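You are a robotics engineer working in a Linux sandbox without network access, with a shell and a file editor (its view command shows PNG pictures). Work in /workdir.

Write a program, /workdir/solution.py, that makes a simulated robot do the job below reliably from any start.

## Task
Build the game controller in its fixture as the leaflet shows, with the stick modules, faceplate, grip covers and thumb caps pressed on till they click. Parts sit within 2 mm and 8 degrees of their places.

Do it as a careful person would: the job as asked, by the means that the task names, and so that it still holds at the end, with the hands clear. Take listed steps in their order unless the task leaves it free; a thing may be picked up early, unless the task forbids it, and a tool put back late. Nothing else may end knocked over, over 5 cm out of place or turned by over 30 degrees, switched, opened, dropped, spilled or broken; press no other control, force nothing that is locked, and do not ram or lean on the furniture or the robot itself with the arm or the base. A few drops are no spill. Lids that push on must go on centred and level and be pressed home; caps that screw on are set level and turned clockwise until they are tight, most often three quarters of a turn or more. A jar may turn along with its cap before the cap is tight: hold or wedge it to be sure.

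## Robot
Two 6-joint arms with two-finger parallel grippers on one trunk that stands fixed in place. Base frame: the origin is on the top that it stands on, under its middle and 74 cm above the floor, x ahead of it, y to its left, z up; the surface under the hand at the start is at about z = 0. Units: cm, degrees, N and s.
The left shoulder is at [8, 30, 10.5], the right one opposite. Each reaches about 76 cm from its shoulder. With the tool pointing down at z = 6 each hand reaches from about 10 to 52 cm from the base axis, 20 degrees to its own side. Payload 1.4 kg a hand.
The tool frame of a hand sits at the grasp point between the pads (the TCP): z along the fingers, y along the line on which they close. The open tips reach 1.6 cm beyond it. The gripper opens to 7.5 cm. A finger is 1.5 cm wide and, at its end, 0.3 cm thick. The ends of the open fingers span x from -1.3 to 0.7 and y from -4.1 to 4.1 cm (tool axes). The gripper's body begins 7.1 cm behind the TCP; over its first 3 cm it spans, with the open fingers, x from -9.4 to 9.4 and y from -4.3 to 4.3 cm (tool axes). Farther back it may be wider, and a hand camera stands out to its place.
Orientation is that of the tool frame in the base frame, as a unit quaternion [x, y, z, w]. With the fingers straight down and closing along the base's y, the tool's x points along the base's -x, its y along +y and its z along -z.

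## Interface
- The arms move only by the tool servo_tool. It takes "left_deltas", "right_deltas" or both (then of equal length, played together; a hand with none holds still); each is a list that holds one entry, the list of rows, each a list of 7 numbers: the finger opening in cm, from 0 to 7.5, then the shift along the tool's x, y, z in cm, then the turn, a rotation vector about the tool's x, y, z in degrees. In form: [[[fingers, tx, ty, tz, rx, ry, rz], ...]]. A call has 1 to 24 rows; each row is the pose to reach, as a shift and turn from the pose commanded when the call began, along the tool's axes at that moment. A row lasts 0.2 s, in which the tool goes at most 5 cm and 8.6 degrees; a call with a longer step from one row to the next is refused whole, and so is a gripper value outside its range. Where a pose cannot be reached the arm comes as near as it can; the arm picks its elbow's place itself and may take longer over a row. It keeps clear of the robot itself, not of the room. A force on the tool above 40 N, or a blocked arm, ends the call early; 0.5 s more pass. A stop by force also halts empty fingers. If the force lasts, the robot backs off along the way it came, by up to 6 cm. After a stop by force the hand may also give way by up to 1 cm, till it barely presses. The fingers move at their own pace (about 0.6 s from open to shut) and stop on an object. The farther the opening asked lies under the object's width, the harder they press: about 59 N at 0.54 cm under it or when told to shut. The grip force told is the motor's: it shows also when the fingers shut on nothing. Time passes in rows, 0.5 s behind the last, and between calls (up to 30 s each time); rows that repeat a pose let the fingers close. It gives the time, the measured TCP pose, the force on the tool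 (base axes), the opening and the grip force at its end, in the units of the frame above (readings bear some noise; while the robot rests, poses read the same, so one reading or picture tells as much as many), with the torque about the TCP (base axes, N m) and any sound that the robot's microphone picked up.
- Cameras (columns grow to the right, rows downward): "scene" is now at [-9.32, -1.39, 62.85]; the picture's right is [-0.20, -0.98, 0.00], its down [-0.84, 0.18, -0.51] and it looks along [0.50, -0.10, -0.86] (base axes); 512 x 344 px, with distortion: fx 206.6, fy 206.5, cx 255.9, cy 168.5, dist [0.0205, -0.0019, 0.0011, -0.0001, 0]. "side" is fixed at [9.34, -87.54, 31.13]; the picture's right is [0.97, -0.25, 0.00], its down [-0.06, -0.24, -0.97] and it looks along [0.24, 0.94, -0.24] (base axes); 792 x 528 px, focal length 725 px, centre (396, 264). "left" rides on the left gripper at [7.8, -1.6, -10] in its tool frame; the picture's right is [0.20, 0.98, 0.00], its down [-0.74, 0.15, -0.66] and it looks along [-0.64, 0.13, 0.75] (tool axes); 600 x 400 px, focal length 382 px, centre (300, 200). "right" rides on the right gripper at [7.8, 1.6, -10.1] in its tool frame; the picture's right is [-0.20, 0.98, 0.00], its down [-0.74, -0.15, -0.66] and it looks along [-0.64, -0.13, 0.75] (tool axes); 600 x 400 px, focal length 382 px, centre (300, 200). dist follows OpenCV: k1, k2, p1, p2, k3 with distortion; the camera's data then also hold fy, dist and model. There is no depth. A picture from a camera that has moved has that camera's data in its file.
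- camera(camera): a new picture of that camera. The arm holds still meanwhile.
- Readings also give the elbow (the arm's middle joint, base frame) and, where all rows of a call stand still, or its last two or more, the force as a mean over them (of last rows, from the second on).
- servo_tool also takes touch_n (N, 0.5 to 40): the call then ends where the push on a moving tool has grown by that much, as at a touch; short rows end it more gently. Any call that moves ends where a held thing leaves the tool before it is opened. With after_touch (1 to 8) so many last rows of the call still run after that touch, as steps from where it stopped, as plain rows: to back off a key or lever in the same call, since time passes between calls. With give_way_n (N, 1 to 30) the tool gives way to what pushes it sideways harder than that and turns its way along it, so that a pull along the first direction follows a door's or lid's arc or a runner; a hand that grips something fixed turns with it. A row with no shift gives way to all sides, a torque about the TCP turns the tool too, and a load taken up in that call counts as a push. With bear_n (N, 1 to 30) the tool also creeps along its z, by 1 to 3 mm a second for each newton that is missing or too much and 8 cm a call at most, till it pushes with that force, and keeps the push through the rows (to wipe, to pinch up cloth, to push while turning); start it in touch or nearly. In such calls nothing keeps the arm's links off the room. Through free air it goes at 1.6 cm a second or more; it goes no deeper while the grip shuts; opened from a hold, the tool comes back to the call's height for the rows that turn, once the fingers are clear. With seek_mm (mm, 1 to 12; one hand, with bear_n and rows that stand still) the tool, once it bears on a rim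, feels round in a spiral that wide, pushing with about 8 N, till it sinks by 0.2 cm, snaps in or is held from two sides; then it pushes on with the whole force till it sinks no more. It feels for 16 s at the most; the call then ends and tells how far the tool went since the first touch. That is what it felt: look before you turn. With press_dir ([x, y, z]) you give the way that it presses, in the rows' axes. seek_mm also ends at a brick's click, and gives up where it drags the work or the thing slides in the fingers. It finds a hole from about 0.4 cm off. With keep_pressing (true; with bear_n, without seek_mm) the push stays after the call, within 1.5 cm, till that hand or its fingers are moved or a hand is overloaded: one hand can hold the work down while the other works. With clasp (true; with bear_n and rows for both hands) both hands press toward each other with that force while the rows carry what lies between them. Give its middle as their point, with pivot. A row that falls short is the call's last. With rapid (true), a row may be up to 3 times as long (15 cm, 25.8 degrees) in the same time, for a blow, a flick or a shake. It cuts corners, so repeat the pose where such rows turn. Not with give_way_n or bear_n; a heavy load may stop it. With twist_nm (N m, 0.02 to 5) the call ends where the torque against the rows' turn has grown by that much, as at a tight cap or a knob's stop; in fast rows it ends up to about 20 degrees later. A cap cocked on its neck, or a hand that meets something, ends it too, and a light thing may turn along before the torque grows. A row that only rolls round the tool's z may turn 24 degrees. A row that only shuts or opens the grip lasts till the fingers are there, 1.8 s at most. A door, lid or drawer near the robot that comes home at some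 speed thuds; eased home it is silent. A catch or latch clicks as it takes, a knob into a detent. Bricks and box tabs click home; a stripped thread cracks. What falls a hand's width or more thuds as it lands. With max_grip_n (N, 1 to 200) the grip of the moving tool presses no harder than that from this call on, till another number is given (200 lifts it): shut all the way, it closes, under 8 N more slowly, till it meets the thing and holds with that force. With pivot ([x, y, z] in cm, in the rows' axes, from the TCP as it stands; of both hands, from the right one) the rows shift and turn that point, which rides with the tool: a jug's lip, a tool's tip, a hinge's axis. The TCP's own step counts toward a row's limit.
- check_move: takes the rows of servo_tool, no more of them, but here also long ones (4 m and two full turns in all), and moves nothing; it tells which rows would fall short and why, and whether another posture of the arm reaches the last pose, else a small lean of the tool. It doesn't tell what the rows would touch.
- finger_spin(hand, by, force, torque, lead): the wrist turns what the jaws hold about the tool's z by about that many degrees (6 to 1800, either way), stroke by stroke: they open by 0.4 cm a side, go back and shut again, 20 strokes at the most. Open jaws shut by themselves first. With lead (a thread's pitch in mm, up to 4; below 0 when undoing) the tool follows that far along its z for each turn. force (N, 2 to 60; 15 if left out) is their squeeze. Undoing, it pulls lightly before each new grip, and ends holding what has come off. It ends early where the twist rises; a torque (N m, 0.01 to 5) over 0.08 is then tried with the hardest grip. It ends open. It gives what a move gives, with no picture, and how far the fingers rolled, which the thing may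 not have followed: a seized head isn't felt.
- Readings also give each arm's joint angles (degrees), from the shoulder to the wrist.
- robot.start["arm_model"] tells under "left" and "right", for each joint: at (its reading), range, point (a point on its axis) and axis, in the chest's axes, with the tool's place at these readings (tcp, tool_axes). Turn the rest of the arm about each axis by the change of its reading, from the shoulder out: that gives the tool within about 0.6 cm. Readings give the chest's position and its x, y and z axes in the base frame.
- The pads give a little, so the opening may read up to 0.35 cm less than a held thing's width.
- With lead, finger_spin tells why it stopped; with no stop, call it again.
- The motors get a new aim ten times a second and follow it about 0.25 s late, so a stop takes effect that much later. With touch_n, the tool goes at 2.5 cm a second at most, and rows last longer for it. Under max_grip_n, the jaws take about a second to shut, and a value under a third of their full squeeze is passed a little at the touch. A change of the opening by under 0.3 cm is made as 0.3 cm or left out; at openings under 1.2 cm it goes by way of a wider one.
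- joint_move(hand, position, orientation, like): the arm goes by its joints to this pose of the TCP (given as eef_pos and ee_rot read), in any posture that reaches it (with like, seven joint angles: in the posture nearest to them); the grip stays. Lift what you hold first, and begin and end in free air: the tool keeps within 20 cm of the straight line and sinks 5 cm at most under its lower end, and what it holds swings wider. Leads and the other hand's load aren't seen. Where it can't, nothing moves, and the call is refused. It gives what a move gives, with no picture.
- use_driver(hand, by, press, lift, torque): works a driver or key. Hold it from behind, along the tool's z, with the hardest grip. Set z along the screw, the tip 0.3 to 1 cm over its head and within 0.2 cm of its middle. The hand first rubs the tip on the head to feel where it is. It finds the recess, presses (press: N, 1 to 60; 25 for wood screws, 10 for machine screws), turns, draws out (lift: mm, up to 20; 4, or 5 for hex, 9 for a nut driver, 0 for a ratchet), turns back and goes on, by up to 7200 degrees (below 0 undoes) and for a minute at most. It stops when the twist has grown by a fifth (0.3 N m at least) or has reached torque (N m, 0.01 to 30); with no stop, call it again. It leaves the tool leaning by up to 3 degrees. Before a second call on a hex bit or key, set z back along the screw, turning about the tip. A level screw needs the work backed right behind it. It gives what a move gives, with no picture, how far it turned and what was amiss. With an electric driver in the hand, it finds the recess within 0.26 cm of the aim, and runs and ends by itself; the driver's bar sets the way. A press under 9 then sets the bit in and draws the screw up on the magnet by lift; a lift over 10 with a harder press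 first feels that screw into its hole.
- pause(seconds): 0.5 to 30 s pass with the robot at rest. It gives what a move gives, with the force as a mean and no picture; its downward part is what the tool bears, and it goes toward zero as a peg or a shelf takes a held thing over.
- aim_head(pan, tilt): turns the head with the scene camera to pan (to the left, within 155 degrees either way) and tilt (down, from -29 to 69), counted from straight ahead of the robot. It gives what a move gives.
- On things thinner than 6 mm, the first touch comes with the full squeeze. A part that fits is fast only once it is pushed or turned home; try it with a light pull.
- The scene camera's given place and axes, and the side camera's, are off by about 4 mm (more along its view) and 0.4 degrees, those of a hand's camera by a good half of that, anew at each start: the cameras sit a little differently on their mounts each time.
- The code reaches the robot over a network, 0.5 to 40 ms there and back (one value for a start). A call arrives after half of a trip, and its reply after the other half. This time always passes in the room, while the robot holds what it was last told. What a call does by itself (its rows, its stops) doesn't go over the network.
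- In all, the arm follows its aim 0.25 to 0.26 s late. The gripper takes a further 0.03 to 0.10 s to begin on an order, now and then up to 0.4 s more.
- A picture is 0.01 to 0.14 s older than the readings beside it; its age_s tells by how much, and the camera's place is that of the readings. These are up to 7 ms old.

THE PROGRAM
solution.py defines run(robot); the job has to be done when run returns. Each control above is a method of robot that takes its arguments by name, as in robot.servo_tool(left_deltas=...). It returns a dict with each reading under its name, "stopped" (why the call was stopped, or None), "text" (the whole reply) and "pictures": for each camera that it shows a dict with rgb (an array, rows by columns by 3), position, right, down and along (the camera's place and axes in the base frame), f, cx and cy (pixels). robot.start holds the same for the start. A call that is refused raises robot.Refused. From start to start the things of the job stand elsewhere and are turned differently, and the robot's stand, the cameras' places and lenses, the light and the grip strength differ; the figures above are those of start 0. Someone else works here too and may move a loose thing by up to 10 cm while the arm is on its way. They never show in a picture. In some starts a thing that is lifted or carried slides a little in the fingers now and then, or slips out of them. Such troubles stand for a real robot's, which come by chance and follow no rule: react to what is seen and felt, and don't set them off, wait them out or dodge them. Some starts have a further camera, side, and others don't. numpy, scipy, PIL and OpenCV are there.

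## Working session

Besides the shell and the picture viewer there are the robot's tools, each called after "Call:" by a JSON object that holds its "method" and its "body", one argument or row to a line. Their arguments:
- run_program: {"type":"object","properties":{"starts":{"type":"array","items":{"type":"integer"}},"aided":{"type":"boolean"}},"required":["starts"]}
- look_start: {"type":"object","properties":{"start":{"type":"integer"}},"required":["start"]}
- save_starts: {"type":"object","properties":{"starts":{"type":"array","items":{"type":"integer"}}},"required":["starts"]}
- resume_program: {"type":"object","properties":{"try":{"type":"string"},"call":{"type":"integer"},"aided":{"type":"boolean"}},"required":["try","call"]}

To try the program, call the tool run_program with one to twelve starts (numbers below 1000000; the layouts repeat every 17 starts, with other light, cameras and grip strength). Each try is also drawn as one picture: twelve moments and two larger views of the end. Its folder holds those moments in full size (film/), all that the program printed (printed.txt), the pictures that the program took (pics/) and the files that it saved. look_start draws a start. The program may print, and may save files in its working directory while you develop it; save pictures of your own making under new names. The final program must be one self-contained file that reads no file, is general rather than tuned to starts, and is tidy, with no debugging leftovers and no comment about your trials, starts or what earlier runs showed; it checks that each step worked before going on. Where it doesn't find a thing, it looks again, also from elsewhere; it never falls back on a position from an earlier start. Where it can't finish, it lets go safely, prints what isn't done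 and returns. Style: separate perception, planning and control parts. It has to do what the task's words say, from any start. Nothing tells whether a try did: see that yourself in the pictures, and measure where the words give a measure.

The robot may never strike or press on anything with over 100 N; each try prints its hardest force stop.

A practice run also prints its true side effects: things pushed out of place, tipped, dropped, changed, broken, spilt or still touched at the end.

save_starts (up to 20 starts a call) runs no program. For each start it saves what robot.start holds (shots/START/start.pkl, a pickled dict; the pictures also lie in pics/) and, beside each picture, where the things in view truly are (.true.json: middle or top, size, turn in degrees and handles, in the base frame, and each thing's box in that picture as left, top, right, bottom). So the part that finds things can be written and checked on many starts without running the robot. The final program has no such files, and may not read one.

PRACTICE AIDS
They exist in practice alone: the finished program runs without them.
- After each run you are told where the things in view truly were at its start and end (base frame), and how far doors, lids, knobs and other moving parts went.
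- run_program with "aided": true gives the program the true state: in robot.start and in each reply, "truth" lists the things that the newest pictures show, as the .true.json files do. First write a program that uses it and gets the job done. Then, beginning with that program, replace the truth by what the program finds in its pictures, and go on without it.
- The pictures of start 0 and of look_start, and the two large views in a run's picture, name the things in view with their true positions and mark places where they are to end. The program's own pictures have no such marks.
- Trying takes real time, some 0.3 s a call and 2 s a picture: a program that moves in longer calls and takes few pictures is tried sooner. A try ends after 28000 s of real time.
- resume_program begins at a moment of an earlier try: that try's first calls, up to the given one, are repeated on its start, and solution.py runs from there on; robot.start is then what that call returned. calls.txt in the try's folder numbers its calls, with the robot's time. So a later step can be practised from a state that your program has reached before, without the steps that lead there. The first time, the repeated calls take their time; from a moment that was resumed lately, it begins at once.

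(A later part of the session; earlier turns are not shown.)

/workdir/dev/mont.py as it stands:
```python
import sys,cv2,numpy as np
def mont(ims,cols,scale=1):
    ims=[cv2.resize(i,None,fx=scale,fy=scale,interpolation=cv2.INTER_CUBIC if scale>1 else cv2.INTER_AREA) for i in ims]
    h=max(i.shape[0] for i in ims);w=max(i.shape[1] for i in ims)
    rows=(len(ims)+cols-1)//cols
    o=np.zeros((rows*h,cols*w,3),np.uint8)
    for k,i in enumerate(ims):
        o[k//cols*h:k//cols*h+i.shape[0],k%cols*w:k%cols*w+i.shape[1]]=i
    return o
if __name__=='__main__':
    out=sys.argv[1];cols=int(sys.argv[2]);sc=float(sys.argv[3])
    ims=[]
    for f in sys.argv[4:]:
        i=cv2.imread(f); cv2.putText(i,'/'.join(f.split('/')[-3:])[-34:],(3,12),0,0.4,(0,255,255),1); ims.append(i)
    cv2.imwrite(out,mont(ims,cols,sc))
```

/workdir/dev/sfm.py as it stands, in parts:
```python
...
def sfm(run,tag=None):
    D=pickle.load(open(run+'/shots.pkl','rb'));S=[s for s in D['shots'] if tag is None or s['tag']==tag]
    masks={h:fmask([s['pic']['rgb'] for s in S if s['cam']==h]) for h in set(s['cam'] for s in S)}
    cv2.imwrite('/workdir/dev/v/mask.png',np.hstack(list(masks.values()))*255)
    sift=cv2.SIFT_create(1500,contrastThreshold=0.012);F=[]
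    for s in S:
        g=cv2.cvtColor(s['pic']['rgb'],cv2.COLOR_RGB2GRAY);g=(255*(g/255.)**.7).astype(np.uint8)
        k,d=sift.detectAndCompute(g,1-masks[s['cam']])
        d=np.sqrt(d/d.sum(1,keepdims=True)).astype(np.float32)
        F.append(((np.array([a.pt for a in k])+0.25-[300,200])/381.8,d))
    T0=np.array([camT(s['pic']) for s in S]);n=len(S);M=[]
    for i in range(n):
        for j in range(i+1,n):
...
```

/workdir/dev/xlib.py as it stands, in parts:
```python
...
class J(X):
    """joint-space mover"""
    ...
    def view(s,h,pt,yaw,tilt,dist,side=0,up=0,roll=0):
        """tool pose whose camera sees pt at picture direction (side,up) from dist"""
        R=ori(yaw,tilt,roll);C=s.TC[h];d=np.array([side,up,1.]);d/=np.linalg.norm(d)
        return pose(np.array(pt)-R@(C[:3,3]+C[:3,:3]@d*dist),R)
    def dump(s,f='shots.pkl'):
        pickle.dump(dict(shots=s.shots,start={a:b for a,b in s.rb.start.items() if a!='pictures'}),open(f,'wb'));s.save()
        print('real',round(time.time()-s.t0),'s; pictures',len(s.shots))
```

View /workdir/dev/v/a.png

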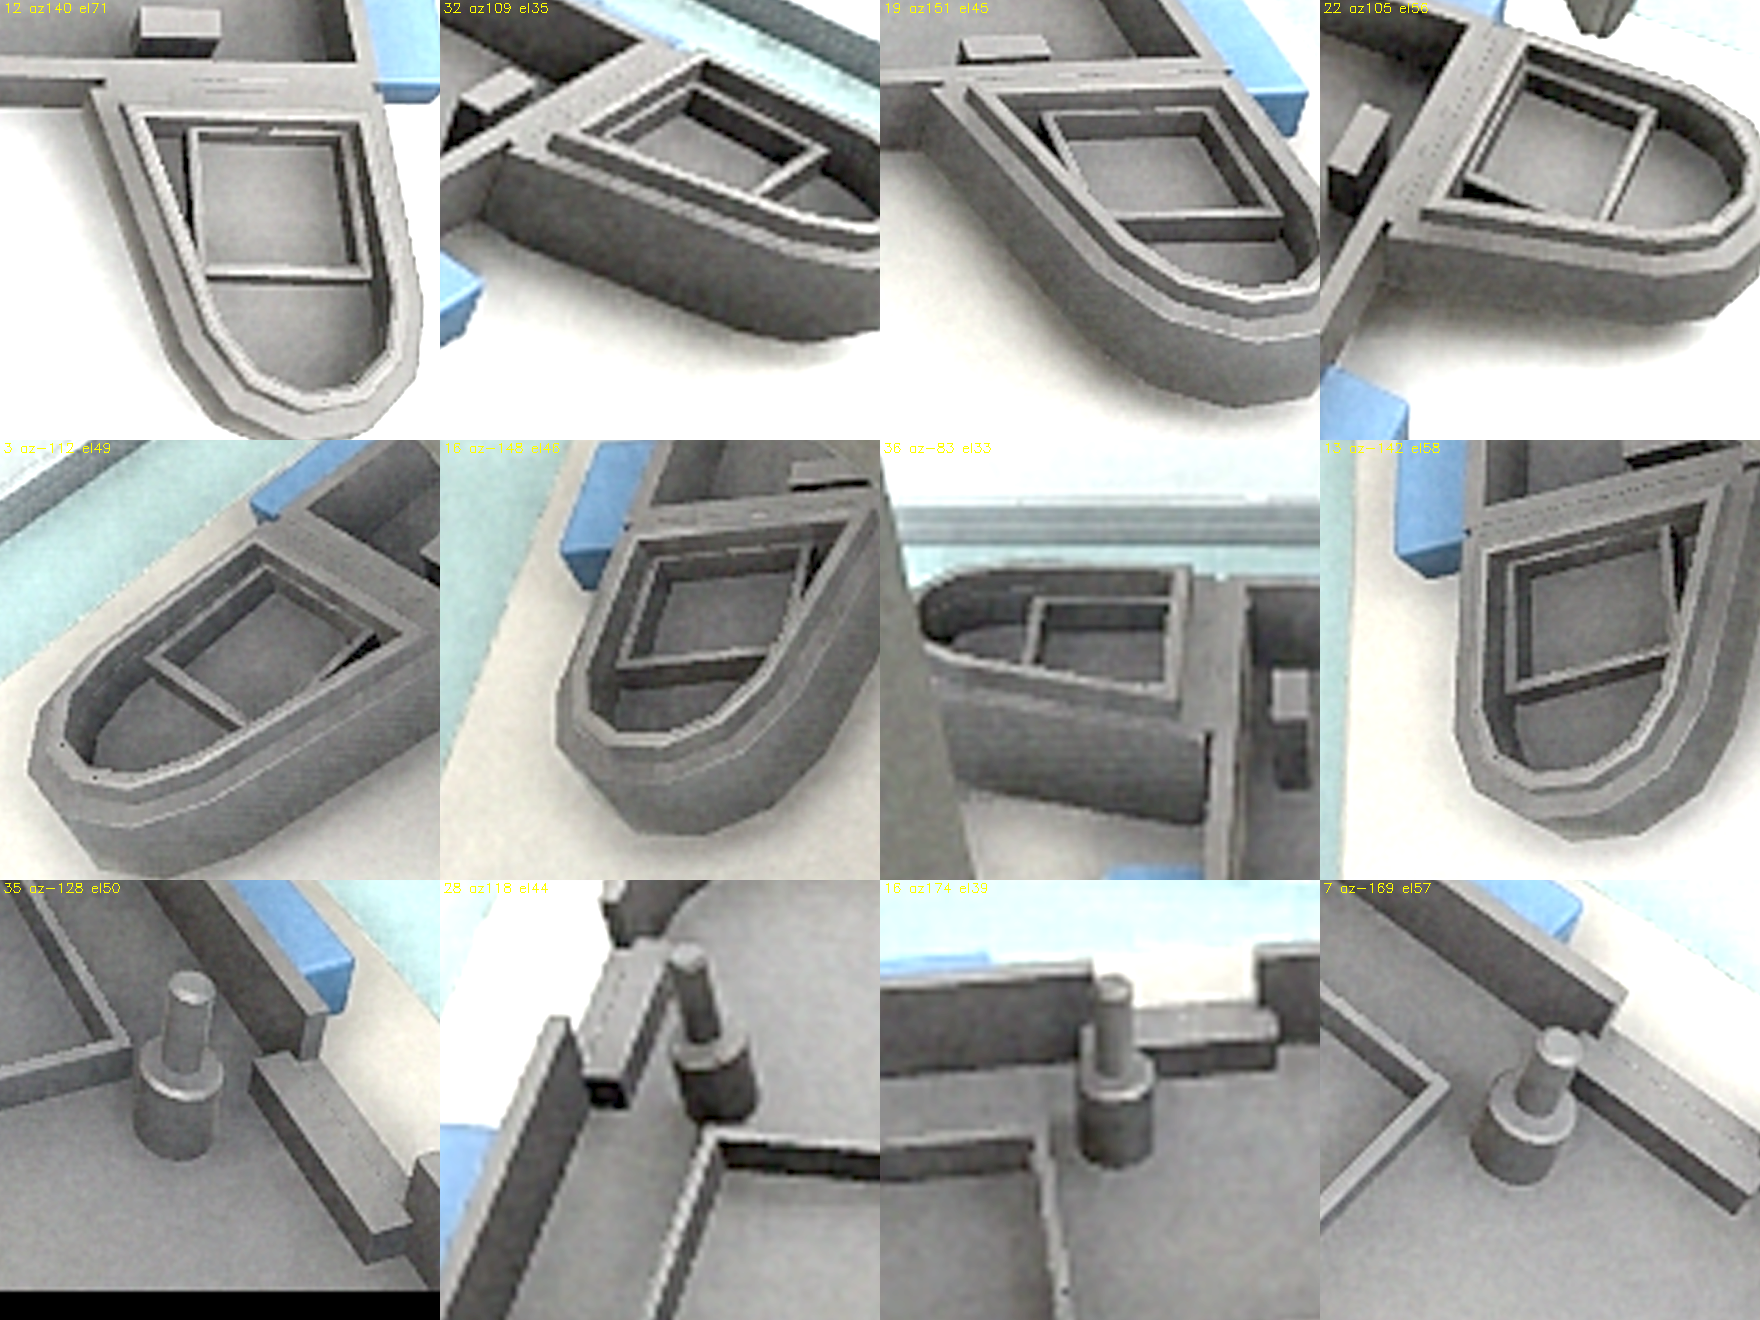

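```bash
cd /workdir; mkdir -p src; cat > src/10_geometry.py <<'E'
import re

import cv2
import numpy as np
from scipy.spatial import Delaunay
from scipy.spatial.transform import Rotation

# =====================================================================================
# Geometry: rigid transforms and meshes (cm; degrees unless a name says otherwise)
# =====================================================================================

DEG = np.pi / 180


def rot(vector):
    """Rotation matrix of a rotation vector in degrees."""
    return cv2.Rodrigues(np.asarray(vector, float) * DEG)[0]


def rotvec(matrix):
    return Rotation.from_matrix(matrix).as_rotvec() / DEG


def pose(position=(0, 0, 0), rotation=None):
    result = np.eye(4)
    result[:3, 3] = position
    if rotation is not None:
        result[:3, :3] = rotation
    return result


def flat(x=0.0, y=0.0, z=0.0, yaw=0.0):
    return pose((x, y, z), rot((0, 0, yaw)))


def inv(transform):
    back = transform[:3, :3].T
    return pose(-back @ transform[:3, 3], back)


def apply(transform, points):
    return np.asarray(points) @ transform[:3, :3].T + transform[:3, 3]


def step_of(twist):
    """Transform of a shift and a rotation vector."""
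    return pose(twist[:3], rot(twist[3:]))


def twist_of(transform):
    return np.r_[transform[:3, 3], rotvec(transform[:3, :3])]


def skew(v):
    return np.array([[0, -v[2], v[1]], [v[2], 0, -v[0]], [-v[1], v[0], 0]])


def adjoint(transform):
    """Carries a small twist from a transform's inner frame to its outer frame."""
    turn = transform[:3, :3]
    result = np.zeros((6, 6))
    result[:3, :3] = result[3:, 3:] = turn
    result[:3, 3:] = skew(transform[:3, 3]) @ turn * DEG
    return result


def yaw_of(transform):
    m = transform
    return np.arctan2(m[1, 0] - m[0, 1], m[0, 0] + m[1, 1]) / DEG


def tilt_of(transform):
    return np.arccos(np.clip(transform[2, 2], -1, 1)) / DEG


def wrap(angle, period=360.0):
    return (angle + period / 2) % period - period / 2


def unit(v):
    return v / np.maximum(np.linalg.norm(v, axis=-1, keepdims=True), 1e-12)


def spread(*sigmas):
    """Covariance with these standard deviations."""
    return np.diag(np.square(np.array(sigmas, float)))


def rect(x0, x1, y0, y1):
    return np.array([(x0, y0), (x1, y0), (x1, y1), (x0, y1)], float)


def arc(x, y, radius, first, last, count):
    angle = np.linspace(first, last, count) * DEG
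    return np.c_[x + radius * np.cos(angle), y + radius * np.sin(angle)]


def circle(x, y, radius, count=20):
    return arc(x, y, radius, 0, 360, count + 1)[:-1]


def counterclockwise(outline):
    outline = np.asarray(outline, float)
    x, y = outline[:, 0], outline[:, 1]
    return outline if x @ np.roll(y, -1) > y @ np.roll(x, -1) else outline[::-1]


def inset(outline, distance):
    """Outline with each side moved inward."""
    outline = counterclockwise(outline)
    side = unit(np.roll(outline, -1, 0) - outline)
    after = np.c_[-side[:, 1], side[:, 0]]
    before = np.roll(after, 1, 0)
    return outline + distance * (before + after) / (1 + (before * after).sum(1))[:, None]


def inside(outline, points):
    a, b = outline[None], np.roll(outline, -1, 0)[None]
    x, y = points[:, :1], points[:, 1:2]
    straddles = (a[..., 1] > y) != (b[..., 1] > y)
    along = (y - a[..., 1]) / np.where(straddles, b[..., 1] - a[..., 1], 1)
    return (straddles & (x < a[..., 0] + along * (b[..., 0] - a[..., 0]))).sum(1) % 2 == 1


def triangles_of(loops):
    """Counterclockwise triangles (n, 3, 2) that fill the first loop without the others."""
    if len(loops) == 1 and cv2.isContourConvex(loops[0].astype(np.float32)):
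        loop = loops[0]
        return np.array([loop[[0, k, k + 1]] for k in range(1, len(loop) - 1)])
    loops = list(loops)
    for _ in range(8):
        points = np.vstack(loops)
        corners = Delaunay(points).simplices
        have = {frozenset(pair) for t in corners for pair in (t[:2], t[1:], t[::2])}
        first, complete = 0, True
        for k, loop in enumerate(loops):
            n = len(loop)
            missing = [i for i in range(n) if {first + i, first + (i + 1) % n} not in have]
            middles = (loop + np.roll(loop, -1, 0))[missing] / 2
            loops[k] = np.insert(loop, np.array(missing, int) + 1, middles, 0)
            first, complete = first + n, complete and not missing
        if complete:
            break
    triangles = points[corners]
    within = sum(inside(loop, triangles.mean(1)) for loop in loops) % 2 == 1
    return np.array([counterclockwise(t) for t in triangles[within]])


class Mesh:
    """Coloured triangles, and the edges between faces with the normals on both sides."""

    def __init__(self, triangles, colours, edges, edge_normals):
        self.triangles, self.colours = triangles, colours
        self.edges, self.edge_normals = edges, edge_normals
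        self.normals = unit(np.cross(triangles[:, 1] - triangles[:, 0], triangles[:, 2] - triangles[:, 0]))
        self.points = triangles.reshape(-1, 3)

    def moved(self, transform):
        turn = transform[:3, :3]
        order = slice(None, None, 1 if np.linalg.det(turn) > 0 else -1)
        return Mesh(apply(transform, self.triangles[:, order]), self.colours,
                    apply(transform, self.edges), self.edge_normals @ turn.T)

    def mirrored(self):
        return self.moved(np.diag([1.0, -1.0, 1.0, 1.0]))


def join(*meshes):
    return Mesh(*(np.concatenate([getattr(m, name) for m in meshes])
                  for name in ("triangles", "colours", "edges", "edge_normals")))


def both_sides(mesh):
    return join(mesh, mesh.mirrored())


def loft(levels, colour, holes=(), top_colour=None):
    """Solid through the outlines [(outline, z), ...] from below, with holes right through."""
    low, high = levels[0][1], levels[-1][1]
    outer = [(counterclockwise(outline), z) for outline, z in levels]
    holes = [counterclockwise(hole)[::-1] for hole in holes]
    triangles, edges, normals = [], [], []
    for wall in [outer] + [[(hole, low), (hole, high)] for hole in holes]:
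        rings = np.array([np.c_[outline, np.full(len(outline), z)] for outline, z in wall])
        ahead = np.roll(rings, -1, 1)
        a, b, c, d = rings[:-1], ahead[:-1], ahead[1:], rings[1:]
        facing = unit(np.cross(c - a, d - b))
        up = np.broadcast_to([0.0, 0.0, 1.0], rings[:1].shape)
        stack = np.concatenate([-up, facing, up])
        triangles += [np.stack([a, b, c], 2), np.stack([a, c, d], 2)]
        edges += [np.stack([rings, ahead], 2), np.stack([a, d], 2)]
        normals += [np.stack([stack[:-1], stack[1:]], 2), np.stack([np.roll(facing, 1, 1), facing], 2)]
    for (outline, z), order in ((outer[0], -1), (outer[-1], 1)):
        cap = triangles_of([outline] + holes)[:, ::order]
        triangles.append(np.concatenate([cap, np.full(cap.shape[:2] + (1,), z)], 2))
    triangles = np.concatenate([t.reshape(-1, 3, 3) for t in triangles])
    colours = np.tile(np.array(colour, float), (len(triangles), 1))
    if top_colour is not None:
        colours[-len(cap):] = top_colour
    return Mesh(triangles, colours, np.concatenate([e.reshape(-1, 2, 3) for e in edges]),
                np.concatenate([n.reshape(-1, 2, 3) for n in normals]))


def prism(outline, low, high, colour, holes=(), top_colour=None):
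    return loft([(outline, low), (outline, high)], colour, holes, top_colour)


def frame(outline, width, low, high, colour):
    return prism(outline, low, high, colour, [inset(outline, width)])


def lathe(profile, colour, x=0.0, y=0.0, count=20):
    """Round solid with the profile [(radius, z), ...]."""
    return loft([(circle(x, y, radius, count), z) for radius, z in profile], colour)
E
cat > src/30_fitting.py <<'E'
# =====================================================================================
# Perception, part 1: drawing meshes into a camera and fitting their edges to a picture
# =====================================================================================


class View:
    """A picture with its lens. Poses given to its methods lead from a mesh to the camera."""

    def __init__(self, picture):
        self.rgb = np.ascontiguousarray(picture["rgb"], np.uint8)
        self.f = float(picture["f"])
        self.centre = np.array([picture["cx"], picture["cy"]], float) - 0.5
        self.height, self.width = self.rgb.shape[:2]
        self.smooth = cv2.GaussianBlur(self.rgb.astype(np.float32), (0, 0), 0.6)
        self.hidden = None

    def project(self, points):
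        return points[..., :2] / np.maximum(points[..., 2:], 0.1) * self.f + self.centre

    def rays(self, pixels):
        xy = (np.asarray(pixels, float) - self.centre) / self.f
        return np.concatenate([xy, np.ones_like(xy[..., :1])], -1)

    def window(self, points, margin):
        pixels = self.project(points)
        low = np.clip(np.floor(pixels.min(0)) - margin, 0, (self.width, self.height))
        high = np.clip(np.ceil(pixels.max(0)) + margin + 1, 0, (self.width, self.height))
        return (*low.astype(int), *high.astype(int))


def expand(first, counts):
    """For runs of consecutive integers: which run each member is of, and its value."""
    run = np.repeat(np.arange(len(counts)), counts)
    return run, np.arange(len(run)) + (first - np.cumsum(counts) + counts)[run]


class Drawing:
    """Z-buffer of the items [(mesh, pose), ...] within a window of a view."""

    def __init__(self, view, items, window, up):
        self.x0, self.y0, x1, y1 = window
        width, height = max(x1 - self.x0, 1), max(y1 - self.y0, 1)
        corners = np.concatenate([apply(at, mesh.triangles) for mesh, at in items])
        normals = np.concatenate([mesh.normals @ at[:3, :3].T for mesh, at in items])
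        owners = np.concatenate([np.full(len(mesh.normals), k) for k, (mesh, _) in enumerate(items)])
        colours = np.concatenate([mesh.colours for mesh, _ in items])
        offset = (normals * corners[:, 0]).sum(1)
        pixels = view.project(corners) - (self.x0, self.y0)
        low, high = pixels.min(1), pixels.max(1)
        keep = ((offset < -1e-4) & (corners[..., 2].min(1) > 0.5) & (high >= 0).all(1)
                & (low <= (width - 1, height - 1)).all(1))
        pixels, normals, offset = pixels[keep], normals[keep], offset[keep]
        slope = normals[:, :2] / (view.f * offset[:, None])
        planes = np.c_[slope, normals[:, 2] / offset + slope @ ((self.x0, self.y0) - view.centre)]
        top = np.maximum(np.ceil(low[keep, 1]), 0).astype(int)
        bottom = np.minimum(np.floor(high[keep, 1]), height - 1).astype(int)
        of_row, y = expand(top, np.maximum(bottom - top + 1, 0))
        a, b = pixels[of_row], np.roll(pixels, -1, 1)[of_row]
        share = (y[:, None] - a[..., 1]) / (b[..., 1] - a[..., 1] + 1e-12)
        x = a[..., 0] + share * (b[..., 0] - a[..., 0])
        crosses = (share >= 0) & (share <= 1)
        left = np.clip(np.ceil(np.where(crosses, x, 1e6).min(1)), 0, width).astype(int)
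        right = np.clip(np.floor(np.where(crosses, x, -1e6).max(1)), -1, width - 1).astype(int)
        span, x = expand(left, np.maximum(right - left + 1, 0))
        nearness = (planes[of_row, 1] * y + planes[of_row, 2])[span] + planes[of_row, 0][span] * x
        buffer = np.zeros(width * height, np.int64)
        np.maximum.at(buffer, (y * width)[span] + x, ((nearness * 1e8).astype(np.int64) << 16) + of_row[span] + 1)
        self.face = (buffer & 0xFFFF).reshape(height, width)
        self.planes = np.vstack([np.zeros(3), planes])
        self.owners = np.r_[-1, owners[keep]]
        self.normals = np.vstack([up, normals])
        self.paints = np.vstack([np.zeros(3), colours[keep]])
        self.shades = 0.7 + 0.3 * np.maximum(self.normals @ up, -0.5)

    def faces_at(self, pixels):
        height, width = self.face.shape
        x = np.clip(np.rint(pixels[..., 0]).astype(int) - self.x0, 0, width - 1)
        y = np.clip(np.rint(pixels[..., 1]).astype(int) - self.y0, 0, height - 1)
        return self.face[y, x]

    def depth(self, faces, pixels):
        plane = self.planes[faces]
        nearness = (plane[..., :2] * (pixels - (self.x0, self.y0))).sum(-1) + plane[..., 2]
        return 1 / np.maximum(nearness, 1e-4)


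class Edges:
    """Points on a mesh's visible edges, with the places where the picture has such an edge."""

    def __init__(self, view, mesh, at, others, up, ground, spacing=3.0, drawing=None):
        self.view = view
        eye = inv(at)[:3, 3]
        facing = (mesh.edge_normals * (eye - mesh.edges[:, :1])).sum(2) > 0
        sharp = (mesh.edge_normals[:, 0] * mesh.edge_normals[:, 1]).sum(1) < 0.8
        ends = apply(at, mesh.edges)
        which = np.flatnonzero(((facing[:, 0] != facing[:, 1]) | facing[:, 0] & sharp) & (ends[..., 2].min(1) > 1))
        ends = view.project(ends[which])
        along = ends[:, 1] - ends[:, 0]
        length = np.linalg.norm(along, axis=1)
        counts = np.where(length > 1, np.maximum(np.rint(length / spacing), 1), 0).astype(int)
        run, k = expand(np.zeros(len(counts), int), counts)
        self.edge, self.share = which[run], ((k + 0.5) / counts[run])[:, None]
        self.weight = np.minimum(length[run] / counts[run] / spacing, 1)
        self.points = mesh.edges[self.edge, 0] * (1 - self.share) + mesh.edges[self.edge, 1] * self.share
        self.normal = (unit(along) @ np.array([[0.0, 1.0], [-1.0, 0.0]]))[run]
        self.pixels = view.project(apply(at, self.points))
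        self._keep(((self.pixels > 2) & (self.pixels < (view.width - 3, view.height - 3))).all(1))
        if view.hidden is not None:
            self._keep(~view.hidden[self.pixels[:, 1].astype(int), self.pixels[:, 0].astype(int)])
        self.contrast = np.zeros((len(self.edge), 3))
        self.outline = np.zeros(len(self.edge), bool)
        if not len(self.edge):
            return
        placed = apply(at, self.points)
        drawing = drawing or Drawing(view, [(mesh, at)] + list(others), view.window(placed, 5), up)
        offsets = np.array([-2.4, -1.0, 0.0, 1.0, 2.4])
        faces = drawing.faces_at(self.pixels[:, None] + offsets[:, None] * self.normal[:, None])
        gap = drawing.depth(faces, self.pixels[:, None]) - placed[:, 2:]
        owners = drawing.owners[faces]
        paints = np.where(owners[..., None] < 0, ground, drawing.paints[faces])
        colours = paints * drawing.shades[faces][..., None]
        self.contrast = colours[:, 3] - colours[:, 1]
        self.outline = (owners[:, 1] == 0) != (owners[:, 3] == 0)
        strength = np.abs(self.contrast).max(1)
        crowding = np.maximum(np.abs(colours[:, 0] - colours[:, 1]), np.abs(colours[:, 4] - colours[:, 3])).max(1)
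        self.weight *= np.where(crowding > 0.5 * strength, 0.3, 1.0)
        covered = (gap[:, 1:4] < -0.04).any(1) | ((gap < -0.3) & (owners > 0)).any(1)
        self._keep(~covered & ((strength > 2) | self.outline))

    def _keep(self, chosen):
        for name in ("edge", "share", "weight", "points", "normal", "pixels", "contrast", "outline"):
            if hasattr(self, name):
                setattr(self, name, getattr(self, name)[chosen])

    def responses(self, reach):
        """How much the picture looks like the expected edge, each pixel along the normals."""
        across = np.arange(-reach - 2, reach + 3)[:, None] * self.normal[:, None] + self.pixels[:, None]
        along = self.normal[:, None, ::-1] * (1.2, -1.2)
        profile = sum(cv2.remap(self.view.smooth, (across + k * along).astype(np.float32), None,
                                cv2.INTER_LINEAR, borderMode=cv2.BORDER_REPLICATE) for k in (-1, 0, 1)) / 3
        change = profile[:, 2:] - profile[:, :-2]
        light = change.mean(2)
        level = profile[:, 1:-1] + 4
        tint = change - level * (light / level.mean(2))[..., None]
        wanted_light = self.contrast.mean(1)
        wanted_tint = self.contrast - wanted_light[:, None]
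        coloured = np.linalg.norm(wanted_tint, axis=1) > 12
        certain = np.where(coloured, np.abs(wanted_light) > 45, np.abs(wanted_light) > 4)
        light = light * np.where(wanted_light < 0, -1, 1)[:, None]
        light = np.where(light > 0, light, -light * np.where(certain, 0.25, 1.0)[:, None])
        agreeing = ((change - change.mean(2, keepdims=True)) * unit(wanted_tint)[:, None]).sum(2)
        hue = np.linalg.norm(tint, axis=2)
        response = np.where(coloured[:, None], np.hypot(np.maximum(agreeing, 0), 0.6 * light), light)
        response *= np.where(coloured[:, None] & (agreeing < 0) & (hue > 4), 0.3, 1.0)
        if self.view.hidden is not None:
            x = np.clip(across[:, 1:-1, 0], 0, self.view.width - 1).astype(int)
            y = np.clip(across[:, 1:-1, 1], 0, self.view.height - 1).astype(int)
            response[self.view.hidden[y, x]] = 0
        return response

    def search(self, reach):
        """Keeps the three best edge places within reach of each point."""
        response = self.responses(reach)
        before, middle, after = response[:, :-2], response[:, 1:-1], response[:, 2:]
        peak = np.where((middle >= before) & (middle > after), middle, 0)
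        best = np.argsort(-peak, 1)[:, :3]
        fine = 0.5 * (after - before) / np.maximum(2 * middle - before - after, 1e-6)
        self.found = best - reach + np.clip(np.take_along_axis(fine, best, 1), -0.5, 0.5)
        strength = np.take_along_axis(peak, best, 1)
        self.trust = strength ** 2 / (strength ** 2 + 25) * np.sqrt(strength / np.maximum(strength[:, :1], 1e-6))

    def residuals(self, at, scale):
        """Pixel distances to the likeliest edge places, their weights, and their slopes by position."""
        placed = apply(at, self.points)
        moved = ((self.view.project(placed) - self.pixels) * self.normal).sum(1)
        distance = moved[:, None] - self.found
        belief = self.trust / (1 + (distance / scale) ** 2) ** 2
        rows, best = np.arange(len(moved)), belief.argmax(1)
        depth = np.maximum(placed[:, 2:], 0.1)
        slope = np.c_[self.normal, -(self.normal * placed[:, :2] / depth).sum(1)] * self.view.f / depth
        return distance[rows, best], belief[rows, best] * self.weight, slope @ at[:3, :3]

    def equations(self, at, scale):
        """Normal equations for a twist in the mesh's frame."""
        distance, weight, slope = self.residuals(at, scale)
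        jacobian = np.c_[slope, np.cross(self.points, slope) * DEG]
        return (jacobian.T * weight) @ jacobian, (jacobian.T * weight) @ distance

    def support(self, at):
        """Share of the expected edges that the picture shows in place."""
        return self.residuals(at, 1.5)[1].sum() / max(self.weight.sum(), 1e-6)
E
cat > dev/core.py <<'E'
import glob,pickle,sys,os,time,json
for _f in sorted(glob.glob('/workdir/src/*.py')):
    exec(compile(open(_f).read(),_f,'exec'))
np.set_printoptions(precision=3,suppress=True,linewidth=200)
from mont import mont
def camT(p): return pose(p['position'],Rotation.from_matrix(np.array([p['right'],p['down'],p['along']]).T).as_matrix())
def meas(r,h): return pose(r[h+'_eef_pos'],Rotation.from_quat(r[h+'_ee_rot']).as_matrix())
def overlay(view,E,at,zoom=2,box=None,gain=200,gamma=.7,size=None):
    if box is None: box=(0,0,view.width,view.height)
    x0,y0,x1,y1=box
    if size: zoom=size/max(x1-x0,y1-y0)
    M=np.array([[zoom,0,-(x0-.5)*zoom-.5],[0,zoom,-(y0-.5)*zoom-.5]])
    im=cv2.warpAffine(view.rgb[...,::-1].copy(),M,(int((x1-x0)*zoom),int((y1-y0)*zoom)),flags=cv2.INTER_CUBIC)
    im=(255*np.clip(im/gain,0,1)**gamma).astype(np.uint8)
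    for e,a in zip(E,at):
        if not len(e.edge): continue
        p=view.project(apply(a,e.points))@M[:,:2].T+M[:,2]
        w=e.residuals(a,1.5)[1]/np.maximum(e.weight,1e-6) if hasattr(e,'found') else np.ones(len(p))
        for q,ww in zip(p,w): cv2.circle(im,tuple(int(v) for v in q*8),8,(0,255,0) if ww>.35 else (0,0,255),-1,cv2.LINE_AA,3)
    return im[::-1,::-1].copy()
E
cat > dev/modelfit.py <<'E'
from core import *
GROUND=np.array([95.,125,125])
def shift_search(view,mesh,at,others,up,reach=30,ground=GROUND):
    E=Edges(view,mesh,at,others,up,ground,5.)
    if len(E.edge)<10: return at
    r=E.responses(int(reach*1.45));r=r**2/(r**2+15**2);r=cv2.GaussianBlur(r.astype(np.float32),(7,1),1.5)
    w=E.weight*np.minimum(np.abs(E.contrast).max(1)/30,1)
    g=np.mgrid[-reach:reach+1:2,-reach:reach+1:2].reshape(2,-1).T
    idx=np.rint(g@E.normal.T).astype(int)+r.shape[1]//2
    sc=r[np.arange(len(r))[None],idx]@w;d=g[sc.argmax()]/view.f
    return pose(rotation=rot([-d[1]/DEG,d[0]/DEG,0]))@at
def refine(view,mesh,at,others,up,P=None,sched=((8,4,2.5),(4,2,1.5),(3,1.2,1)),ground=GROUND,spacing=4.):
    at0=at.copy();W=np.linalg.inv(P) if P is not None else np.eye(6)*1e-2
    H=np.zeros((6,6))
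    for reach,s0,s1 in sched:
        E=Edges(view,mesh,at,others,up,ground,spacing)
        if len(E.edge)<5: return at,E,H
        E.search(reach)
        for s in np.geomspace(s0,s1,5):
            H,g=E.equations(at,s)
            at=at@step_of(-np.linalg.solve(H+W,g+W@twist_of(inv(at0)@at)))
    return at,E,H
def fit_model(build,p,free,obs,iters=4,sched=(4,2,1.5),prior=.3,verbose=True,spacing=3.):
    """obs: dicts view, at, up, others, W (6x6 prior info, optional). Optimises p[free] and each at."""
    p0=dict(p)
    for it in range(iters):
        mesh=build(p);D=[]
        for k in free:
            q=dict(p);q[k]+=1e-3;D.append((build(q).edges-mesh.edges)/1e-3)
        D=np.array(D)
        for o in obs:
            o.setdefault('at0',o['at'].copy())
            E=Edges(o['view'],mesh,o['at'],o.get('others',[]),o['up'],o.get('ground',GROUND),spacing);o['E']=E
            if len(E.edge)>5:
                E.search(sched[0]);o['D']=D[:,E.edge,0]*(1-E.share)+D[:,E.edge,1]*E.share
        for s in np.geomspace(sched[1],sched[2],5):
            A=np.eye(len(free))/prior**2;b=np.array([p[k]-p0[k] for k in free])/prior**2;back=[];sq=0;sw=0
            for o in obs:
                E=o['E']
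                if len(E.edge)<=5: continue
                d,w,sl=E.residuals(o['at'],s);J=np.c_[sl,np.cross(E.points,sl)*DEG];Jp=np.einsum('knj,nj->nk',o['D'],sl)
                W=o.get('W',np.eye(6)*1e-1)
                Hi=np.linalg.inv((J.T*w)@J+W);B=(J.T*w)@Jp;g=(J.T*w)@d+W@twist_of(inv(o['at0'])@o['at'])
                A+=(Jp.T*w)@Jp-B.T@Hi@B;b+=(Jp.T*w)@d-B.T@Hi@g;back.append((o,Hi,B,g));sq+=w@d**2;sw+=w.sum()
            dp=-np.linalg.solve(A,b)
            for k,v in zip(free,dp): p[k]+=v
            for o,Hi,B,g in back:
                o['at']=o['at']@step_of(-Hi@(g+B@dp));o['E'].points=o['E'].points+np.einsum('k,knj->nj',dp,o['D'])
        if verbose: print('it',it,'rms',round(np.sqrt(sq/sw),3),'support',np.round(np.mean([o['E'].support(o['at']) for o,*_ in back]),3))
    sd=np.sqrt(np.diag(np.linalg.inv(A)))
    if verbose: print(', '.join(f'{k}={p[k]:.3f}'+(f'(?{s:.2f})' if s>.02 else '') for k,s in zip(free,sd)))
    return p
E
cat > dev/fixm.py <<'E'
from modelfit import *
STEEL=(150,146,140);BLUE=(55,100,150);BLACK=(62,62,62);FLOOR=(52,52,52)
P=dict(px=6.35,py=9.75,pz=.8,sx0=-.95,sx1=4.55,sy=7.9,sr=2.2,wall=.22,rim=2.1,floor=1.1,
 n0=3.0,n1=4.9,nz=1.55,l0=2.9,l1=5.0,lx=3.95,bx0=-.65,bx1=2.65,by=2.5,bw=.15,bz=1.55,
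 pinx=2.85,piny=3.15,pinR=.38,pinr=.2,pinz=1.95,pint=2.8,kx0=-.55,kx1=-.15,ky0=5.05,ky1=6.05,kz=1.95,
 fx0=-2.4,fx1=-1.45,fy=3.,fz=1.6,rx0=4.6,rx1=5.4,ry=2.1,ex0=-1.,ex1=.9,ey0=7.95,ey1=8.9,
 g0=4.4,g1=7.9,gx=-1.,gcx=-3.6,gcy=6.55,gr=1.4,ga0=-80,ga1=-268,gw=.3,lw=.15,lz=2.35,gf=1.1,
 cx0=-3.35,cx1=-1.45,cy0=5.6,cy1=7.55,cw=.13,cz=1.7,scx=5.6,scy=9.,scr=.35)
def grip_outline(p):
    if 'q0x' in p: return np.array([(p['gx'],p['g1']),(p['gx'],p['g0'])]+[(p[f'q{i}x'],p[f'q{i}y']) for i in range(7)])
    return np.vstack([[(p['gx'],p['g1']),(p['gx'],p['g0'])],arc(p['gcx'],p['gcy'],p['gr'],-105,-270,7)])
def build(p):
    plate=prism(rect(-p['px'],p['px'],-p['py'],p['py']),0,p['pz'],STEEL)
    z=p['pz']
    blocks=join(prism(rect(p['fx0'],p['fx1'],-p['fy'],p['fy']),z,p['fz'],BLUE),prism(rect(p['rx0'],p['rx1'],-p['ry'],p['ry']),z,p['fz'],BLUE),
        both_sides(prism(rect(p['ex0'],p['ex1'],p['ey0'],p['ey1']),z,p['fz'],BLUE)))
    def body(d):
        a=arc(p['sx1']-p['sr'],p['sy']-p['sr'],p['sr']-d,0,90,7)
        return np.vstack([a,[(p['sx0']+d,p['sy']-d),(p['sx0']+d,-p['sy']+d)],(a*(1,-1))[::-1]])
    w=p['wall'];x1=p['sx1']
    u=np.vstack([[(x1,p['n1'])],body(0),[(x1,-p['n1']),(x1-w,-p['n1'])],body(w)[::-1],[(x1-w,p['n1'])]])
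    G=grip_outline(p)
    side=join(prism(rect(p['lx'],x1,p['l0'],p['l1']),z,p['nz'],BLACK),
        lathe([(p['pinR'],p['floor']),(p['pinR'],p['pinz'])],BLACK,p['pinx'],p['piny'],12),lathe([(p['pinr'],p['pinz']),(p['pinr'],p['pint'])],BLACK,p['pinx'],p['piny'],10),
        prism(rect(p['kx0'],p['kx1'],p['ky0'],p['ky1']),p['floor'],p['kz'],BLACK),
        frame(G,p['gw']+p['lw'],z,p['rim'],BLACK),frame(inset(G,p['gw']),p['lw'],p['rim'],p['lz'],BLACK),prism(inset(G,.1),z,p['gf'],FLOOR),
        frame(rect(p['cx0'],p['cx1'],p['cy0'],p['cy1']),p['cw'],p['gf'],p['cz'],BLACK))
    return join(plate,blocks,prism(u,z,p['rim'],BLACK),prism(rect(x1-w,x1,-p['n0'],p['n0']),z,p['rim'],BLACK),prism(body(.1),z,p['floor'],FLOOR),
        frame(rect(p['bx0'],p['bx1'],-p['by'],p['by']),p['bw'],p['floor'],p['bz'],BLACK),both_sides(side))
def load(run,F0):
    D=pickle.load(open(run+'/shots.pkl','rb'));F=pickle.load(open(run+'/sfm.pkl','rb'));obs=[]
    for s,T,g in zip(D['shots'],F['T'],F['good']):
        v=View(s['pic']);v.hidden=F['masks'][s['cam']]>0;at=inv(T)@F0
        obs.append(dict(view=v,at=at,up=at[:3,2],shot=s,good=g))
    return obs
if __name__=='__main__':
    obs=[o for o in load('/workdir/runs/006_start9',flat(31.5,4.78,.95,-.2)) if o['good']>40]
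    mesh=build(P);print(len(mesh.triangles))
    t=time.time()
    for o in obs:
        o['at']=shift_search(o['view'],mesh,o['at'],[],o['up'],10)
        o['at'],o['E'],H=refine(o['view'],mesh,o['at'],[],o['up'],spread(.1,.1,.1,.5,.5,.5))
    print((time.time()-t)/len(obs),np.mean([o['E'].support(o['at']) for o in obs]))
    free=[k for k in P if k not in('sy','ga0','ga1','scx','scy','scr','px')]+['px']
    free.remove('sx0')
    for o in obs: o['W']=np.eye(6)*1
    p=fit_model(build,dict(P),free,obs,3,(5,3,1.5))
    pickle.dump((p,[(o['at']) for o in obs]),open('/workdir/dev/fix1.pkl','wb'))
    cv2.imwrite('/workdir/dev/v/a.png',mont([overlay(o['view'],[o['E']],[o['at']],1.5) for o in obs[44::8]],2))
E
cd dev; time python3 fixm.py
```

```text
928
0.029486861493852403 0.46633716419119214
it 0 rms 0.566 support 0.564
it 1 rms 0.509 support 0.612
it 2 rms 0.483 support 0.631
py=9.906, pz=1.109, sx1=4.571, sr=2.493, wall=0.224, rim=2.418, floor=1.255, n0=3.165, n1=4.842, nz=1.720, l0=3.011, l1=5.000, lx=3.917, bx0=-0.567, bx1=2.872, by=2.508, bw=0.149, bz=1.758, pinx=3.040, piny=3.212, pinR=0.407, pinr=0.189, pinz=2.162, pint=3.297, kx0=-0.436, kx1=-0.040, ky0=5.148, ky1=6.149, kz=2.275, fx0=-2.151, fx1=-1.116, fy=3.000, fz=1.875, rx0=4.577(?0.30), rx1=5.505, ry=2.206, ex0=-0.871, ex1=1.076, ey0=8.020, ey1=9.005, g0=4.467, g1=7.967, gx=-1.135, gcx=-3.487, gcy=6.684, gr=1.388, gw=0.252, lw=0.175, lz=2.747, gf=1.677(?0.03), cx0=-3.205, cx1=-1.375(?0.30), cy0=5.600, cy1=7.566(?0.30), cw=0.126, cz=2.393, px=6.300
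real	0m7.884s
user	0m8.790s
sys	0m0.466s
```

View /workdir/dev/v/a.png

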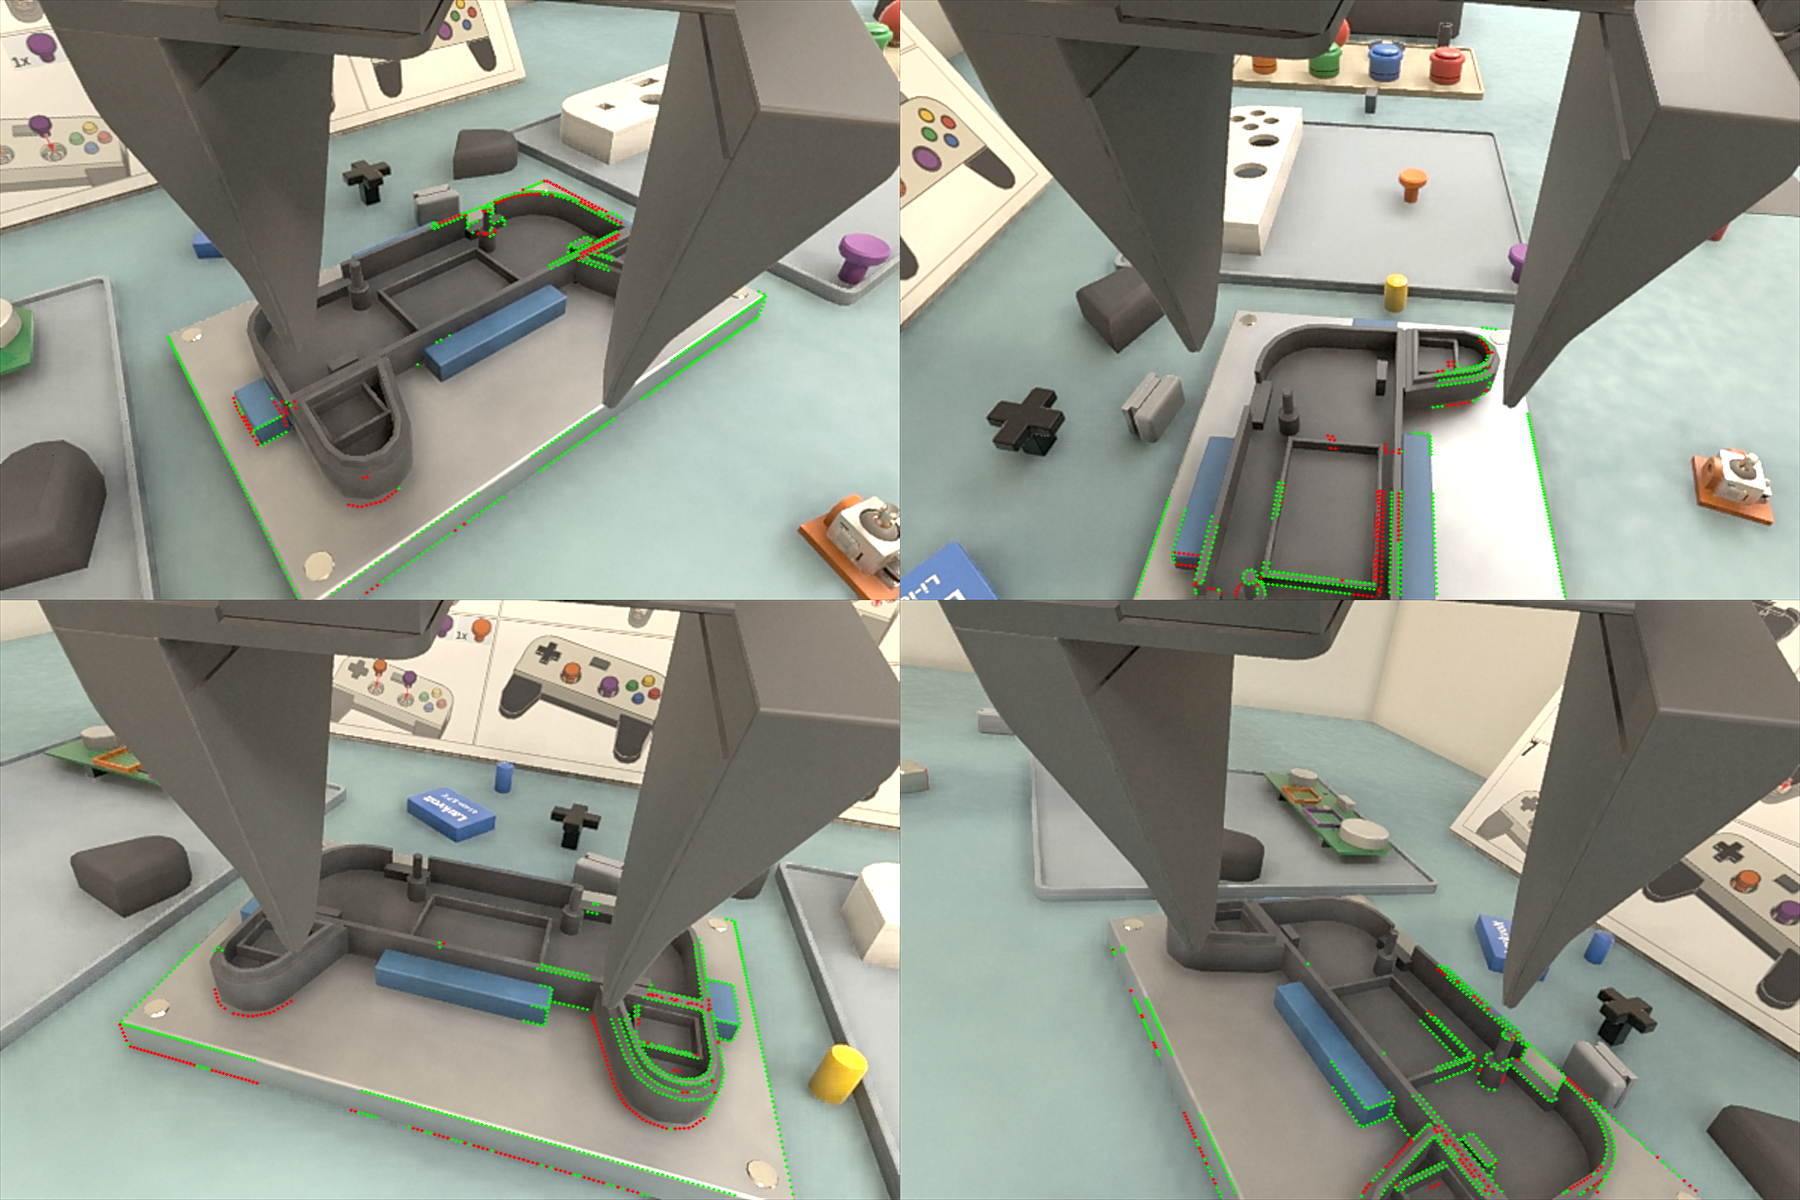

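```bash
cd /workdir/dev; python3 - <<'E'
s=open('fixm.py').read()
s=s[:s.index("def load(")]
s=s.replace("""frame(G,p['gw']+p['lw'],z,p['rim'],BLACK)""","""loft([(inset(G,p['ch']),z),(G,z+p['chz']),(G,p['rim'])],BLACK,[inset(G,p['gw']+p['lw'])])""").replace("prism(inset(G,.1),z,p['gf'],FLOOR)","prism(inset(G,p['gw']+.1),z,p['gf'],FLOOR)")
s=s.replace("prism(u,z,p['rim'],BLACK),prism(rect(x1-w,x1,-p['n0'],p['n0']),z,p['rim'],BLACK),prism(body(.1),z,p['floor'],FLOOR)","prism(u,p['floor'],p['rim'],BLACK),prism(rect(x1-w,x1,-p['n0'],p['n0']),p['floor'],p['rim'],BLACK),loft([(body(p['bch']),z),(body(0),p['floor'])],BLACK,top_colour=FLOOR)")
s=s.replace("prism(rect(p['lx'],x1,p['l0'],p['l1']),z,","prism(rect(p['lx'],x1,p['l0'],p['l1']),p['floor'],")
s+='''
def handmask(h):
    m=np.zeros((400,600),np.uint8)
    cv2.fillPoly(m,[np.array([(0,0),(140,0),(200,270),(188,276),(148,228),(0,115)]),np.array([(305,0),(590,0),(550,60),(447,175),(415,238),(398,236),(378,100),(375,35),(312,35)])],1)
    m=cv2.dilate(m,cv2.getStructuringElement(cv2.MORPH_ELLIPSE,(31,31)))[::-1,::-1]
    return (m if h=='right' else m[:,::-1])>0
HM={h:handmask(h) for h in('left','right')}
def load(run,F0):
    D=pickle.load(open(run+'/shots.pkl','rb'));F=pickle.load(open(run+'/sfm.pkl','rb'));obs=[]
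    for s,T,g in zip(D['shots'],F['T'],F['good']):
        v=View(s['pic']);v.hidden=HM[s['cam']];at=inv(T)@F0
        obs.append(dict(view=v,at=at,up=at[:3,2],shot=s,good=g,run=run))
    return obs
'''
open('fixm.py','w').write(s)
E
cat > f2.py <<'E'
from fixm import *
p,_=pickle.load(open('fix1.pkl','rb'))
for k in ('pz','rim','floor','nz','bz','pinz','pint','kz','fz','lz','gf','cz'): p[k]-=.3
p.update(ch=.2,chz=.3,bch=.1,rx0=4.65,ey0=7.97)
G=grip_outline(p)
for i in range(7): p[f'q{i}x'],p[f'q{i}y']=G[2+i]
mesh=build(p)
obs=[]
for run,F0 in ((9,flat(31.5,4.78,1.05,-.2)),(0,flat(31.3,-6,1.3)),(6,flat(31.5,4.3,1.))):
    ob=load(f'/workdir/runs/006_start{run}',F0)
    for o in ob:
        o['at']=shift_search(o['view'],mesh,o['at'],[],o['up'],40)
        o['at'],o['E'],H=refine(o['view'],mesh,o['at'],[],o['up'],spread(1,1,1,2,2,2),((12,8,4),(8,4,2.5),(4,2,1.5),(3,1.2,1)))
    print(run,np.percentile([o['E'].support(o['at']) for o in ob],[0,10,25,50,90]))
    obs+=ob
ok=[o for o in obs if o['E'].support(o['at'])>.42]
free=[k for k in p if k not in('sy','sx0','ga0','ga1','scx','scy','scr','gcx','gcy','gr','rx0')]
p=fit_model(build,p,free,ok,4,(4,2,1.2))
pickle.dump((p,[(o['at']) for o in obs]),open('/workdir/dev/fix2.pkl','wb'))
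cv2.imwrite('/workdir/dev/v/a.png',mont([overlay(o['view'],[o['E']],[o['at']],1.5) for o in [ok[k] for k in(44,60,92,100)]],2))
E
time python3 f2.py
```

```text
9 [0.439 0.52  0.556 0.63  0.679]
0 [0.455 0.5   0.579 0.624 0.689]
6 [0.392 0.516 0.584 0.629 0.695]
it 0 rms 0.447 support 0.632
it 1 rms 0.438 support 0.64
it 2 rms 0.437 support 0.643
it 3 rms 0.439 support 0.655
px=6.294, py=10.014, pz=0.059, sx1=4.578, sr=2.506, wall=0.223, rim=1.408, floor=0.184, n0=3.165, n1=4.863, nz=0.682, l0=3.004, l1=5.035, lx=3.943, bx0=-0.443, bx1=2.915, by=2.525, bw=0.150, bz=0.680, pinx=3.075, piny=3.232, pinR=0.409, pinr=0.184, pinz=1.105, pint=2.232, kx0=-0.415, kx1=-0.029, ky0=5.176, ky1=6.170, kz=1.241, fx0=-2.143, fx1=-1.107, fy=3.020, fz=0.842, rx1=5.545, ry=2.293, ex0=-0.842, ex1=1.096, ey0=8.062, ey1=9.062, g0=4.464, g1=7.982, gx=-1.110, gw=0.273, lw=0.165, lz=1.752, gf=0.963, cx0=-3.216, cx1=-1.364, cy0=5.616, cy1=7.576, cw=0.130, cz=1.409, ch=0.191, chz=0.281, bch=0.001, q0x=-3.966, q0y=5.383, q1x=-4.591, q1y=5.843, q2x=-4.778, q2y=6.290(?0.03), q3x=-4.887, q3y=6.597, q4x=-4.745, q4y=7.331, q5x=-4.223, q5y=7.903, q6x=-3.462, q6y=8.118
real	0m39.396s
user	1m2.537s
sys	0m1.992s
```

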